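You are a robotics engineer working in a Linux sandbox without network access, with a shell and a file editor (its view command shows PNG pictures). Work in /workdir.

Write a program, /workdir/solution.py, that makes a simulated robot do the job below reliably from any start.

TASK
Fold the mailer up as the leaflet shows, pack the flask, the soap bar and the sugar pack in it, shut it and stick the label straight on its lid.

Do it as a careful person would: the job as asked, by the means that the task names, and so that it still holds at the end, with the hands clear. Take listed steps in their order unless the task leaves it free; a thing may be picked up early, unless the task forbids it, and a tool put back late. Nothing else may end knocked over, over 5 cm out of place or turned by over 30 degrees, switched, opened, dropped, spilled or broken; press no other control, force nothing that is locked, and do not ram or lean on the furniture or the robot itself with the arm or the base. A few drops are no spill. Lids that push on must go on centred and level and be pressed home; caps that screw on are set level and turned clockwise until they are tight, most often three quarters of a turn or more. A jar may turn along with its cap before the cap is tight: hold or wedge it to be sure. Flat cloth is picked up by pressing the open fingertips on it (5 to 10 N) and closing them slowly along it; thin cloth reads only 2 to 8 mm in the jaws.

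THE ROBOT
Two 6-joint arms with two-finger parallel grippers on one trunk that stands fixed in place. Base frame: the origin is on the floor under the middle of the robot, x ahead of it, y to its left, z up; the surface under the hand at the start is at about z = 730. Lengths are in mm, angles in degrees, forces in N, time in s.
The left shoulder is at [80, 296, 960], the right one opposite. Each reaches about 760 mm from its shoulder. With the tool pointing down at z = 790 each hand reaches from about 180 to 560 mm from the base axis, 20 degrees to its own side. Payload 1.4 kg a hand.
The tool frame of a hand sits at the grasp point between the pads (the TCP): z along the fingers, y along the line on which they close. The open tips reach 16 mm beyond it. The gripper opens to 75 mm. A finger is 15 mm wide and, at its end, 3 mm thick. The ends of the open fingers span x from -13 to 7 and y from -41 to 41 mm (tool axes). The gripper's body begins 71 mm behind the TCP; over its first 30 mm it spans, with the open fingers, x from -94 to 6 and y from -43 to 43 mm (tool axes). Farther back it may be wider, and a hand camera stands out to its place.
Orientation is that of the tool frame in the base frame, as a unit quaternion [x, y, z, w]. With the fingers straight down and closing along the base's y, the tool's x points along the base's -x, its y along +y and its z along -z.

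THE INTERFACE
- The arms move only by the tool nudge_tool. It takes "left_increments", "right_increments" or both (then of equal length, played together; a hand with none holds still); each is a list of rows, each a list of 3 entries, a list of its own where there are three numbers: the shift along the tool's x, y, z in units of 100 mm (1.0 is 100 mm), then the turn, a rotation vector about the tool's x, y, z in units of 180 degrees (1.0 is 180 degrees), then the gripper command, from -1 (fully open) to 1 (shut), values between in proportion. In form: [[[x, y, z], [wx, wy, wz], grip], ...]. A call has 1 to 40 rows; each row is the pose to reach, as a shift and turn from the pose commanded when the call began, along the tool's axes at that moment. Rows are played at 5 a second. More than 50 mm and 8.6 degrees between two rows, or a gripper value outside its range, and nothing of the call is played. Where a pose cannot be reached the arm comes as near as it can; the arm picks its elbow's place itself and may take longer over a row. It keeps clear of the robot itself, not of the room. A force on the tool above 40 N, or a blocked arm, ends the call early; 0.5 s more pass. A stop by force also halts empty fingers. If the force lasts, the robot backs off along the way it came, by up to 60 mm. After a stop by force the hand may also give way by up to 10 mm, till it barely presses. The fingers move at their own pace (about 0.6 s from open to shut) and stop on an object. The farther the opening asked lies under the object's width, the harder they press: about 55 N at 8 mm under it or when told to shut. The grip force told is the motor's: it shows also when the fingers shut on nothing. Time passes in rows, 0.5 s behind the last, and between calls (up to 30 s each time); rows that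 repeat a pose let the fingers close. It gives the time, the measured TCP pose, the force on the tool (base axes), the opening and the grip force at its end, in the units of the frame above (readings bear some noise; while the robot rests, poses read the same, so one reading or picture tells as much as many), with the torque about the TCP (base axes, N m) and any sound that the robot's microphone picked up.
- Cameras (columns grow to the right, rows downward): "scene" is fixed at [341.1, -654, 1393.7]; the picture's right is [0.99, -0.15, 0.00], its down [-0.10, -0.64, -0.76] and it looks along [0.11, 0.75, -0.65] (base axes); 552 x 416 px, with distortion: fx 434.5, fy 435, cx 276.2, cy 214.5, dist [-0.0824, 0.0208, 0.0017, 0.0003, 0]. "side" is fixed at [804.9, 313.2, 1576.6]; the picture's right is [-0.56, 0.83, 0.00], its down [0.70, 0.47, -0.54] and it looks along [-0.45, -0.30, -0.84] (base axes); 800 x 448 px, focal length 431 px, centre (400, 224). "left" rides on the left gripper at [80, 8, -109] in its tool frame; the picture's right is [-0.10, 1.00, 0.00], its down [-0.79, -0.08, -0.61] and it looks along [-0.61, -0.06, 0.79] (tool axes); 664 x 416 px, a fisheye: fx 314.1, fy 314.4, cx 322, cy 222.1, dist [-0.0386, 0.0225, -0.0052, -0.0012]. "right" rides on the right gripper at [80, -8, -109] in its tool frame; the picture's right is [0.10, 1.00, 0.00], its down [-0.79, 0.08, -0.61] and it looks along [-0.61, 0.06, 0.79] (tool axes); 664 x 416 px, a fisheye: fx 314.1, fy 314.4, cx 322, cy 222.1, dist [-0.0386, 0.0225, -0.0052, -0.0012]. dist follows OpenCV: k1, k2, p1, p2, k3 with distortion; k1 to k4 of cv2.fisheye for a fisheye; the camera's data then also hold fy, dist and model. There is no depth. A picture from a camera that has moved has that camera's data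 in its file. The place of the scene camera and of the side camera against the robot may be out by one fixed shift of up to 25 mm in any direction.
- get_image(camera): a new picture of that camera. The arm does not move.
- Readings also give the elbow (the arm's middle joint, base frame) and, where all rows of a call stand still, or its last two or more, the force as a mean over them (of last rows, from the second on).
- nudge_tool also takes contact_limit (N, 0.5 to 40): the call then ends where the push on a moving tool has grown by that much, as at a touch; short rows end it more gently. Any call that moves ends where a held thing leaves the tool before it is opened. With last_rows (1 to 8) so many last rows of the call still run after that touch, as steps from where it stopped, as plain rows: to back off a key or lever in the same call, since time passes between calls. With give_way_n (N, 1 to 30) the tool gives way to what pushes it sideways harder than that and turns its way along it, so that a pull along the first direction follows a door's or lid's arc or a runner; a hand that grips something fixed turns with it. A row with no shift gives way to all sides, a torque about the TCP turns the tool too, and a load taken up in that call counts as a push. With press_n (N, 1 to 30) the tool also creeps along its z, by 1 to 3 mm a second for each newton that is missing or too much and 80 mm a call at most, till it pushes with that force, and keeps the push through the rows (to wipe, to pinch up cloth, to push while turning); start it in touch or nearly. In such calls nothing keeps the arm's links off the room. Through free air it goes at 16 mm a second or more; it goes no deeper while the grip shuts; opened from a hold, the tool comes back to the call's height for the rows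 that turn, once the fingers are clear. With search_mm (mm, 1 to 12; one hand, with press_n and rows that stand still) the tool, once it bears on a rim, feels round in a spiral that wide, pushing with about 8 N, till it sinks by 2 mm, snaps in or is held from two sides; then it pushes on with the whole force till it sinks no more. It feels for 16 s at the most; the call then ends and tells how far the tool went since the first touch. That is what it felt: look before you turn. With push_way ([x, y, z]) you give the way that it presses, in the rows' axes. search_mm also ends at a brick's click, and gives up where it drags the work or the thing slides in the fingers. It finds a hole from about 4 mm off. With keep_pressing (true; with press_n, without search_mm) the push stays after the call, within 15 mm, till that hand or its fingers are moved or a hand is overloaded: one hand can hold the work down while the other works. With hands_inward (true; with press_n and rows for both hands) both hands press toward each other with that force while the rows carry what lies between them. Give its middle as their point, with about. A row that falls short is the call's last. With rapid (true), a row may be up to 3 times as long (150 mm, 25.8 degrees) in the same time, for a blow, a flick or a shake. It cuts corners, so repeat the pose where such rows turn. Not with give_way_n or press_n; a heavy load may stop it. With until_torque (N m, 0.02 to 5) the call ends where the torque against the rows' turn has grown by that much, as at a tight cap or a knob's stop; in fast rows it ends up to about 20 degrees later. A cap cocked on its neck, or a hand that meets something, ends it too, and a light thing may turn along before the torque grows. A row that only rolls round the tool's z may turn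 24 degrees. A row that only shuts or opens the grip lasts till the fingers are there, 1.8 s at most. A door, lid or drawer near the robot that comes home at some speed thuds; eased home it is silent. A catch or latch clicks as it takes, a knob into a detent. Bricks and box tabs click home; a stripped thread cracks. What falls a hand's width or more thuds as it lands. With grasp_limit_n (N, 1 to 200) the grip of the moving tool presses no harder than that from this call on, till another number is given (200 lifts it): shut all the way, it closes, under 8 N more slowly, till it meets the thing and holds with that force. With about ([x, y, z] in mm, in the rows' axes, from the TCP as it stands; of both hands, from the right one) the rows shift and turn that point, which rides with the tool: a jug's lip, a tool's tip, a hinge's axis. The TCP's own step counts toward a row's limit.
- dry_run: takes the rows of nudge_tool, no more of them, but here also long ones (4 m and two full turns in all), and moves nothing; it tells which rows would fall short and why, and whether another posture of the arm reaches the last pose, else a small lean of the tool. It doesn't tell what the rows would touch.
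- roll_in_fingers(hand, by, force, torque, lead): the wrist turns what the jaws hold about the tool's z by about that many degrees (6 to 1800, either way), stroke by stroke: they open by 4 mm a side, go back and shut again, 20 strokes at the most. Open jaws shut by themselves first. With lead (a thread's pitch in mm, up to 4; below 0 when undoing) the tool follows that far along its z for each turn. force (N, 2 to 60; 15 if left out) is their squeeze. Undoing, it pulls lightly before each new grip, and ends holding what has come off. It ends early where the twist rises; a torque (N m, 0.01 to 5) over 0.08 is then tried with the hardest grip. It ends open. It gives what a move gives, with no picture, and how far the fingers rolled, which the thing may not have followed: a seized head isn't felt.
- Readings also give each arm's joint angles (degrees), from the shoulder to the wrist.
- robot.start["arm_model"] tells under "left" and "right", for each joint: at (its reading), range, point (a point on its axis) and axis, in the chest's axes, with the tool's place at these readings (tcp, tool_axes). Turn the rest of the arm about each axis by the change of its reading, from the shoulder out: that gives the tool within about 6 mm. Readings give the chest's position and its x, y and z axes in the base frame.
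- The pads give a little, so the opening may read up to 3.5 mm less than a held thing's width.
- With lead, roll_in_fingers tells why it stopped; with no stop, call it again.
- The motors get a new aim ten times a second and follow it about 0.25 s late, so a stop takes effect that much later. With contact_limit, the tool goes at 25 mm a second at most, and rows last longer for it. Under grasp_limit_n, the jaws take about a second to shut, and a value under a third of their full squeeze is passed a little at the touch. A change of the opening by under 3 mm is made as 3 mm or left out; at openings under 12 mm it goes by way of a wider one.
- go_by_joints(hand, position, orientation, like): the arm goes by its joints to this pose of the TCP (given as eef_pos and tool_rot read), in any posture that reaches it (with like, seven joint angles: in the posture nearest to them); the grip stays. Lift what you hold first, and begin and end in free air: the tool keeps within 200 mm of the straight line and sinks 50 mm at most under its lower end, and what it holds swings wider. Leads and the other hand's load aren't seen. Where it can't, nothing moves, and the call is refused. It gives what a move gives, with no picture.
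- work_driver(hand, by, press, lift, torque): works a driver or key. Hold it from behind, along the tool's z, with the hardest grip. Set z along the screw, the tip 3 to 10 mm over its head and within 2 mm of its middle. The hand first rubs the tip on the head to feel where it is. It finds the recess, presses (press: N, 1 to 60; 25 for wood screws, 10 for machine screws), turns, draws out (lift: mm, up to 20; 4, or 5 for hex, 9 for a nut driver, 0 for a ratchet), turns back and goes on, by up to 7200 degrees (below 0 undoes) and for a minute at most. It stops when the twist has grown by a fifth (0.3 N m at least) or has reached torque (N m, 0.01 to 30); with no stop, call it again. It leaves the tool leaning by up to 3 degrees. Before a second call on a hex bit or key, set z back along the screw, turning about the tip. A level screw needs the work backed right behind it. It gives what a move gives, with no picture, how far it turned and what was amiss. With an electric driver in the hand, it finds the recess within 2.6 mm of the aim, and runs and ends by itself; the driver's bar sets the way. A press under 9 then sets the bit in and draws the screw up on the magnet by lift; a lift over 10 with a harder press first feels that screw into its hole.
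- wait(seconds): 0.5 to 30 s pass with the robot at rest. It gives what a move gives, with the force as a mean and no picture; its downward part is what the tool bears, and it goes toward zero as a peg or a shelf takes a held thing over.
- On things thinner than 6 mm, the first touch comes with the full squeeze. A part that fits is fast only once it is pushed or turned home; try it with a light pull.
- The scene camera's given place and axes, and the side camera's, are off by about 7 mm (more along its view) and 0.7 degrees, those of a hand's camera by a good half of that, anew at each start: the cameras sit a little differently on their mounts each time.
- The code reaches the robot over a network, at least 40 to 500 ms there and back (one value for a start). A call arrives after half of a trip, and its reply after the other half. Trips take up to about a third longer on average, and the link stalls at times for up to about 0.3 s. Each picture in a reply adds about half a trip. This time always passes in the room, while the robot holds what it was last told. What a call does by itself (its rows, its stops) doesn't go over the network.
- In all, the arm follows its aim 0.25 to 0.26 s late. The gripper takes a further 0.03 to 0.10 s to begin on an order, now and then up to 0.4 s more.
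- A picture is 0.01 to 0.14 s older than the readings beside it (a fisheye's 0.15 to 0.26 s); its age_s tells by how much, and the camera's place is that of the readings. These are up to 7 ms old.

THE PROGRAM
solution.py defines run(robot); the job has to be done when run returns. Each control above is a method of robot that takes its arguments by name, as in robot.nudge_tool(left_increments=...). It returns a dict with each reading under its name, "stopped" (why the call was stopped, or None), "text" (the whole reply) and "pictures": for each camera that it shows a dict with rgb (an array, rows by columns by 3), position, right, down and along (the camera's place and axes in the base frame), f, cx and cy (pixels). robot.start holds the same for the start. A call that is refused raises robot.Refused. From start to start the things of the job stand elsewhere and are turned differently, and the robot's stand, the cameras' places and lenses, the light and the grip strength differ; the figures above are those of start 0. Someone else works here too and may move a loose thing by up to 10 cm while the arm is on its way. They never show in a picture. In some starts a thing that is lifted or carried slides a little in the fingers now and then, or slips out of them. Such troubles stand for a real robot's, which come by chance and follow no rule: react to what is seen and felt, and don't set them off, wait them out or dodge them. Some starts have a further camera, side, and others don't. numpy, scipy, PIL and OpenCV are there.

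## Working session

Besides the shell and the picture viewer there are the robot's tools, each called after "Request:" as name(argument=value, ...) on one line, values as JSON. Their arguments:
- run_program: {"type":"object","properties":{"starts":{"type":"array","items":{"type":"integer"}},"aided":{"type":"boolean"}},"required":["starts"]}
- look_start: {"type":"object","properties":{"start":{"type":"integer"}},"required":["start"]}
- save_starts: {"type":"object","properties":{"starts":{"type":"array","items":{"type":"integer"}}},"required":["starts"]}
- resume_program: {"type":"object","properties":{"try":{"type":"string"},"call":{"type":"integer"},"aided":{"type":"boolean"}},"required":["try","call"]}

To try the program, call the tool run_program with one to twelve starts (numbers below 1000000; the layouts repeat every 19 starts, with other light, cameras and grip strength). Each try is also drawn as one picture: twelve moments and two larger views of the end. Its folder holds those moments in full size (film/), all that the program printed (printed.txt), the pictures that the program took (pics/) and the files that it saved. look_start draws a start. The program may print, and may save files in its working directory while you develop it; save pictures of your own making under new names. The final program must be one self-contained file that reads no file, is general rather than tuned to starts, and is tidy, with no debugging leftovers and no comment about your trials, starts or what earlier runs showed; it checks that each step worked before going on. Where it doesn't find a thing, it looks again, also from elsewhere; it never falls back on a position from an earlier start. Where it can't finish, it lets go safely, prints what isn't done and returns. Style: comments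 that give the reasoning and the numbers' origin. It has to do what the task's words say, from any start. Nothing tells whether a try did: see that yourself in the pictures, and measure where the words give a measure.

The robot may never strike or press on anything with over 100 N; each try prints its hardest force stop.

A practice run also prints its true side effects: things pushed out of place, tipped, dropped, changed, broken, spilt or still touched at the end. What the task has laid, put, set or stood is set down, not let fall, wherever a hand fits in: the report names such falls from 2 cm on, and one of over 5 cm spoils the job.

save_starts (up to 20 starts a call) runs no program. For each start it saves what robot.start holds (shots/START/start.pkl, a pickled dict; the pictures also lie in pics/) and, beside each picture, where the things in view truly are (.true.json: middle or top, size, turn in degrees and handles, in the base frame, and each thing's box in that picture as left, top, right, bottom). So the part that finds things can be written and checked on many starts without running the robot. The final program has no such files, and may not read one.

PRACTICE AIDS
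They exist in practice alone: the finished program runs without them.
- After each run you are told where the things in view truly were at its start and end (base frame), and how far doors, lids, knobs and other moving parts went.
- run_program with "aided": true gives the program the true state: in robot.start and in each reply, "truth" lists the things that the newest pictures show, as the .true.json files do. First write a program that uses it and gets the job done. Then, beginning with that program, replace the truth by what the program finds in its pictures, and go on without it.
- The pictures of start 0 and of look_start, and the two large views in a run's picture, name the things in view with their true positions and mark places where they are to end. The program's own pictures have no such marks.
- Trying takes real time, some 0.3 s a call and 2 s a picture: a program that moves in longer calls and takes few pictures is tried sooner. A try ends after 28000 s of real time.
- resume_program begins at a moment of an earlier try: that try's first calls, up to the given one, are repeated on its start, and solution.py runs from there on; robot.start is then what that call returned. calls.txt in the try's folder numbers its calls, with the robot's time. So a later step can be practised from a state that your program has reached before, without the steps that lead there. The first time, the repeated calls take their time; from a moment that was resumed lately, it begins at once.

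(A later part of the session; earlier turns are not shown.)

```bash
cd /workdir && export OMP_NUM_THREADS=1
```

```text
(no output)
```

```bash
cd /workdir && export OMP_NUM_THREADS=1; python3 - <<'EOF'
import sys; sys.path.insert(0,'/workdir/tools')
from ed import *
sub('/workdir/tools/lib.py',"""            if t['name'] in names: st[names[t['name']]]=t['now']
""","""            if t['name'] in names: st[names[t['name']]]=t['now']
            if t['name']=='mailer': y=np.radians(t['yaw'])
        seen=[t['name'] for t in r.get('truth') or []]
        for t in r.get('truth') or []:
            if t['name'].endswith(' ear') and np.hypot(*t['axis'][:2])<0.8 and f"mailer {t['name'].split()[-2]} wall" not in seen:
                a=t['axis']; o=np.array([-np.sin(y),np.cos(y)])*(1 if 'back' in t['name'] else -1); st[t['name'].split()[-2]]=float(np.degrees(np.arctan2(abs(a[2]),np.sign(a[2])*o@a[:2])))
""")
sub('/workdir/tools/lib.py',"st={}; out={}","st={}; out={}; y=-np.pi/2")
EOF
cat > /tmp/a.py <<'EOF'
import sys; sys.path.insert(0,'/workdir/tools')
from fast import *
def one(run):
    R=Run(run); o=run[3:]+': '
    for n,l in lines(run,r'look [lr] \d+ .* fr~\d+ '):
        if 'ba~' in l: continue
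        k=max(k for k in range(n-6,n) if R.S[k][3]=='wait'); h=R.hand(k-1); op=[x for m,x in lines(run,'front panel') if m<n][-1].split('panel')[1]
        if op not in o: o+=op+' '
        o+=f"[{R.ang(k,'front')[0]} w{R.width(k,h):.0f}/{(1-R.S[k-1][4][h+'_increments'][-1][2])*37.5:.0f} g{R.S[k][2][h+'_grip_force']:.0f} >{R.ang(n,'front')[0]}]"
    return o
each(one,82)
EOF
python3 /tmp/a.py; N=3 python3 tools/rolls.py 82:29 82:36 82:0 82:13 82:26 82:33 82:35| grep " l " | sed 's/| +8[^;]*;/|/'
```

```text
0:  left -55 1 30 45 1.0 [7 w58/60 g0 >7][55 w58/58 g4 >27][93 w44/44 g0 >53] right 28 -1 30 45 0.7 [128 w15/17 g0 >76][132 w15/17 g0 >78]
2:  right 85 -1 30 45 1 [0 w61/60 g0 >0][0 w58/57 g0 >0][2 w63/62 g0 >2][6 w54/54 g0 >6][53 w59/54 g14 >27] right 55 -1 30 45 0.8 [81 w45/44 g9 >46] right 28 -1 30 45 1.0 [130 w15/16 g0 >77]
5:  left -55 1 30 45 1 [0 w59/60 g0 >0][4 w58/57 g0 >4][4 w61/61 g0 >4][4 w56/54 g0 >4][20 w57/58 g0 >20][71 w50/48 g8 >39] left -28 1 30 45 1.0 [126 w14/14 g0 >74][131 w16/17 g0 >77]
11:  left -85 1 30 45 0.9 [18 w58/60 g0 >18][66 w56/48 g11 >37] left -55 1 30 38 0.5 [119 w16/15 g0 >69] left -28 1 30 45 0.7 [132 w17/17 g0 >78]
13:  left -85 1 15 38 0.3 [10 w60/60 g0 >10][47 w59/58 g4 >24][64 w54/47 g11 >35] left -85 1 30 38 0.5 [115 w15/15 g0 >67] left -55 1 30 38 0.5 [130 w21/21 g1 >77]
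20:  right 55 -1 30 45 1 [3 w61/60 g0 >3][7 w56/56 g0 >7][55 w59/55 g12 >28] right 28 -1 30 45 0.8 [126 w11/12 g0 >73][133 w16/17 g0 >79]
25:  left 28 1 30 45 1.0 [1 w60/60 g0 >1][48 w59/57 g13 >24][76 w48/46 g8 >43] right 28 -1 30 45 1 [126 w14/15 g0 >74][137 w15/17 g3 >82]
26:  right 55 -1 30 45 1 [18 w59/60 g0 >18][65 w56/48 g11 >36] right 28 -1 30 45 0.9 [128 w14/13 g0 >76][130 w17/17 g0 >76]
29:  left -55 1 30 45 1 [16 w58/60 g0 >16][64 w57/49 g11 >35] left -28 1 30 45 0.8 [129 w13/13 g0 >76]
33:  right 55 -1 30 45 1 [48 w58/60 g4 >24][75 w48/46 g9 >43] right 28 -1 30 45 1 [129 w14/15 g0 >76]
35:  right 85 -1 30 45 0.9 [6 w60/60 g0 >6][23 w58/59 g0 >23][76 w47/46 g9 >42] right 55 -1 30 38 0.5 [114 w17/17 g0 >66] right 28 -1 30 45 0.9 [131 w17/17 g0 >78]
36:  right 55 -1 30 45 1 [61 w57/49 g10 >33] right 28 -1 30 45 1 [127 w12/13 g0 >74][133 w15/17 g0 >79]
29 l 404: 28/48/24 f75 b88 e99,88 | +9:w23 t43 i111 f76 b88; +10:w9 t53 i125 f78 b88; +11:w10 t52 i123 f79 b88; +12:w10 t54 i123 f81 b88; +13:t58 i121 f81 b88; +14:t61 i119 f82 b88; +15:t66 i114 f82 b88; +17:t69 i111 f82 b89; +20H:t69 i111 f83 b82; +21H:t69 i111 f91 b83; +32:t67 i98 f91 b83; +33:o52 t51 i63 f91 b83;
29 l 444: 52/51/63 f91 b83 e90,89 | +9:w22 t70 i92 f91 b83; +10:w9 t69 i111 f88 b83; +21H:t69 i111 f91 b83; +25H:t69 i111 f91 b89; +32:t67 i96 f91 b88; +33:t52 i65 f91 b88;
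29 l 481: 52/52/65 f91 b88 e89,90 | +9:w19 t71 i95 f91 b88; +10:w9 t69 i111 f91 b89; +17:t74 i106 f91 b88; +19H:t74 i107 f91 b83; +25H:t73 i107 f91 b91; +28:t73 i107 f89 b91; +32:t73 i106 f83 b91;
36 l 426: 28/57/8 f79 b86 e99,89 | +9:w22 t54 i106 f79 b87; +10H:t55 i105 f80 b87; +11:w21 t57 i104 f80 b87; +12:w8 t60 i119 f82 b87; +19:t67 i113 f82 b87; +21H:t67 i113 f83 b82; +23H:t67 i113 f91 b82; +27H:t67 i113 f91 b85; +34:t69 i95 f91 b85; +35:t52 i64 f91 b85;
36 l 467: 52/52/64 f91 b85 e90,90 | +9:w21 t72 i92 f91 b85; +10:w8 t71 i109 f91 b85; +15:t73 i107 f91 b85; +17:t75 i106 f91 b85; +19H:t75 i106 f91 b83; +25H:t74 i106 f91 b91; +31:t75 i106 f89 b91; +32:t75 i104 f83 b91;
0 l 445: 29/48/21 f78 b89 e98,88 | +9:w22 t51 i107 f79 b89; +10H:t51 i108 f79 b89; +12:w8 t57 i123 f81 b89; +13:t58 i121 f81 b89; +14:t60 i120 f81 b89; +15:t63 i117 f82 b89; +16:t68 i112 f83 b89; +17:t72 i108 f83 b89; +19:t75 i105 f83 b89; +21H:t75 i105 f83 b83; +23H:t75 i105 f91 b83; +27H:t75 i106 f90 b91; +29:t74 i106 f88 b91; +34:t75 i104 f83 b91;
13 l 497: 30/56/13 f77 b90 e98,95 | +9:w23 t47 i108 f78 b90; +10:w8 t54 i124 f79 b90; +11:w10 t54 i122 f80 b90; +12:w9 t57 i121 f81 b90; +13:t61 i119 f82 b90; +14:t64 i116 f83 b90; +15:t76 i104 f83 b90; +16:t78 i103 f83 b90; +19H:t78 i102 f84 b84; +21H:t78 i102 f91 b83; +25H:t78 i102 f91 b91; +28:t78 i102 f88 b91; +30:t78 i102 f86 b91; +32:t78 i101 f83 b91;
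26 l 424: 31/49/20 f76 b88 e99,92 | +9:w23 t46 i110 f78 b88; +10:w8 t55 i124 f79 b88; +12:w9 t57 i122 f81 b88; +13:t60 i119 f82 b88; +14:t64 i115 f82 b88; +15:t71 i109 f83 b88; +17:t73 i107 f83 b88; +19H:t72 i108 f83 b83; +21H:t72 i108 f91 b83; +24H:t72 i108 f89 b83; +25H:t72 i108 f89 b91; +28:t72 i107 f83 b91;
33 l 451: 30/54/14 f77 b86 e99,89 | +9:w23 t44 i110 f78 b87; +10H:t44 i110 f78 b87; +12:w8 t55 i124 f80 b86; +13:t55 i122 f81 b86; +14:t59 i120 f81 b87; +15:t61 i119 f82 b87; +16:t67 i113 f82 b87; +17:t78 i102 f83 b87; +18:t80 i100 f85 b87 CLICK;
35 l 455: 31/48/21 f78 b86 e99,91 | +9:w20 t53 i108 f79 b86; +10H:t53 i109 f80 b86; +12:w8 t58 i121 f81 b86; +13:t60 i120 f81 b86; +16:t62 i118 f82 b86; +17:t65 i115 f82 b86; +20:t68 i112 f82 b86; +22H:t68 i112 f83 b83; +24H:t68 i112 f89 b83; +28H:t68 i112 f88 b89; +31:t67 i94 f83 b90; +32:t48 i64 f78 b90;
35 l 455: 31/48/21 f78 b86 e99,91 | +9:w20 t53 i108 f79 b86; +10H:t53 i109 f80 b86; +12:w8 t58 i121 f81 b86; +13:t60 i120 f81 b86; +16:t62 i118 f82 b86; +17:t65 i115 f82 b86; +20:t68 i112 f82 b86; +22H:t68 i112 f83 b83; +24H:t68 i112 f89 b83; +28H:t68 i112 f88 b89; +31:t67 i94 f83 b90; +32:t48 i64 f78 b90;
35 l 488: 89/48/64 f78 b90 e86,90 | +10:w30 t48 i64 f78 b90;
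```

```bash
cd /workdir && export OMP_NUM_THREADS=1; cat > /tmp/a.py <<'EOF'
import sys; sys.path.insert(0,'/workdir/tools')
from fast import *
def one(run):
    R=Run(run); out=[]; ends=[(n,'left' if 'lo~90' in l else 'right') for n,l in lines(run,r'look [lr] .*[lr]o~90')]
    if run in ('82:0','82:29','82:33','82:36','82:26'):
      for n,side in ends[:3]:
        k0=max(k for k in range(n-70,n-6) if k in R.S and R.S[k][3]=='get_image'); R.ref(k0+1); o=f'{run[3:]} {side[0]} {k0}:'; c=0
        for k in range(k0+10,n):
            if R.hand(k)==side and abs((1-R.S[k][4][side+'_increments'][-1][2])*37.5-7.5)<0.1 and c<6:
                c+=1; r=R.S[k][2]; t=R.tip(k,side); o+=f" g{r[side+'_grip_force']:.0f} F{r[side+'_force'][2]:.0f} Z{t[2]:.0f} t{R.ang(k,side+' top')[0]};"
        out.append(o)
    for n,l in lines(run,'ridge')[:3]:
        side=l.split()[1]; R.ref(n+3); o=f'{run[3:]} ridge {side[0]} {n}:'
        for k in range(n+1,n+16):
            r=R.S[k][2]
            if R.hand(k)==side and R.width(k,side)<2 and R.tip(k,side)[2]<75:
                t=R.tip(k,side); o+=f" F{r[side+'_force'][2]:.0f} X{abs(t[0]):.0f} t{R.ang(k,side+' top')[0]}"+'C'*('click' in r['text'])+';'
                if 'click' in r['text']: break
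        if run!='82:5': out.append(o)
    return '\n'.join(out)
each(one,82)
EOF
python3 /tmp/a.py
```

```text
0 l 445: g11 F-0 Z34 t58; g9 F3 Z33 t60; g10 F11 Z31 t63; g11 F13 Z30 t68; g11 F14 Z24 t72; g12 F7 Z26 t72;
0 r 510: g9 F-5 Z37 t70; g9 F-1 Z34 t70; g9 F8 Z30 t70; g10 F11 Z28 t75; g10 F11 Z28 t75;
0 ridge r 532: F4 X100 t75; F9 X100 t78; F10 X100 t79; F12 X99 t80C;
0 ridge l 543: F4 X96 t74; F6 X96 t80; F10 X96 t80C;
13 ridge r 579: F4 X100 t80; F9 X99 t80; F11 X99 t82; F12 X98 t87; F16 X98 t89; F26 X98 t89; F25 X100 t89; F2 X99 t89;
13 ridge l 593: F4 X99 t80; F11 X101 t80C;
25 ridge r 509: F3 X97 t78; F8 X98 t80C;
25 ridge l 518: F4 X98 t76; F6 X97 t81C;
26 l 424: g21 F1 Z35 t55; g18 F0 Z34 t57; g12 F11 Z32 t60; g13 F15 Z32 t64; g17 F20 Z30 t71; g16 F5 Z32 t72;
26 r 495: g17 F0 Z35 t70; g16 F6 Z31 t71; g16 F9 Z30 t71; g17 F14 Z29 t71;
26 ridge r 516: F3 X98 t75; F6 X98 t76; F10 X98 t80C;
26 ridge l 526: F5 X101 t70; F9 X102 t70; F15 X101 t70; F18 X101 t70; F21 X103 t70; F26 X105 t70; F24 X105 t70; F7 X103 t70;
26 ridge r 550: F4 X101 t80; F5 X100 t80; F9 X100 t80; F11 X99 t80; F13 X99 t83; F20 X100 t90; F24 X101 t90; F8 X100 t90;
29 l 404: g25 F1 Z37 t52; g17 F2 Z35 t54; g14 F10 Z34 t58; g13 F14 Z33 t61; g14 F18 Z30 t66; g14 F8 Z34 t66;
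29 l 444: g31 F-8 Z35 t69; g31 F2 Z31 t69; g31 F8 Z30 t69; g30 F12 Z28 t69; g31 F17 Z26 t69; g31 F9 Z30 t69;
29 l 481: g31 F-7 Z34 t69; g32 F2 Z31 t69; g31 F7 Z29 t69; g32 F12 Z28 t69; g32 F17 Z27 t69; g32 F7 Z30 t69;
29 ridge r 574: F3 X99 t77; F8 X99 t78; F10 X98 t80; F13 X98 t80C;
29 ridge l 585: F4 X99 t74; F9 X101 t80C;
33 l 451: g15 F3 Z37 t55; g11 F8 Z34 t59; g10 F10 Z34 t61; g12 F16 Z32 t67; g13 F18 Z30 t78; g13 F4 Z33 t80;
33 r 501: g17 F-3 Z37 t69; g15 F1 Z33 t71; g14 F8 Z31 t72; g14 F12 Z30 t72; g15 F17 Z29 t80; g15 F5 Z30 t80;
36 l 426: g35 F-6 Z34 t60; g35 F1 Z32 t61; g34 F7 Z31 t61; g35 F13 Z30 t61; g35 F18 Z30 t61; g35 F8 Z31 t61;
36 l 467: g10 F-8 Z34 t71; g11 F1 Z31 t71; g16 F8 Z28 t71; g16 F12 Z28 t71; g16 F16 Z26 t73; g16 F6 Z29 t74;
36 r 528: g9 F-2 Z35 t70; g9 F1 Z34 t70; g9 F6 Z30 t71; g10 F12 Z28 t78; g15 F17 Z27 t80; g16 F5 Z29 t80;
36 ridge r 550: F4 X99 t80; F8 X98 t80; F12 X97 t81; F13 X98 t86; F18 X98 t90; F22 X96 t90; F26 X100 t90; F7 X97 t90;
36 ridge l 564: F4 X100 t79; F7 X101 t80C;
```

```bash
cd /workdir && wc -l src/*.py
```

```text
   122 src/arm.py
   102 src/base.py
   330 src/bot.py
    67 src/cam.py
    70 src/dev.py
   123 src/find.py
   531 src/fold.py
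   303 src/job.py
   119 src/model.py
   364 src/pack.py
   118 src/shape.py
   233 src/track.py
  2482 total
```

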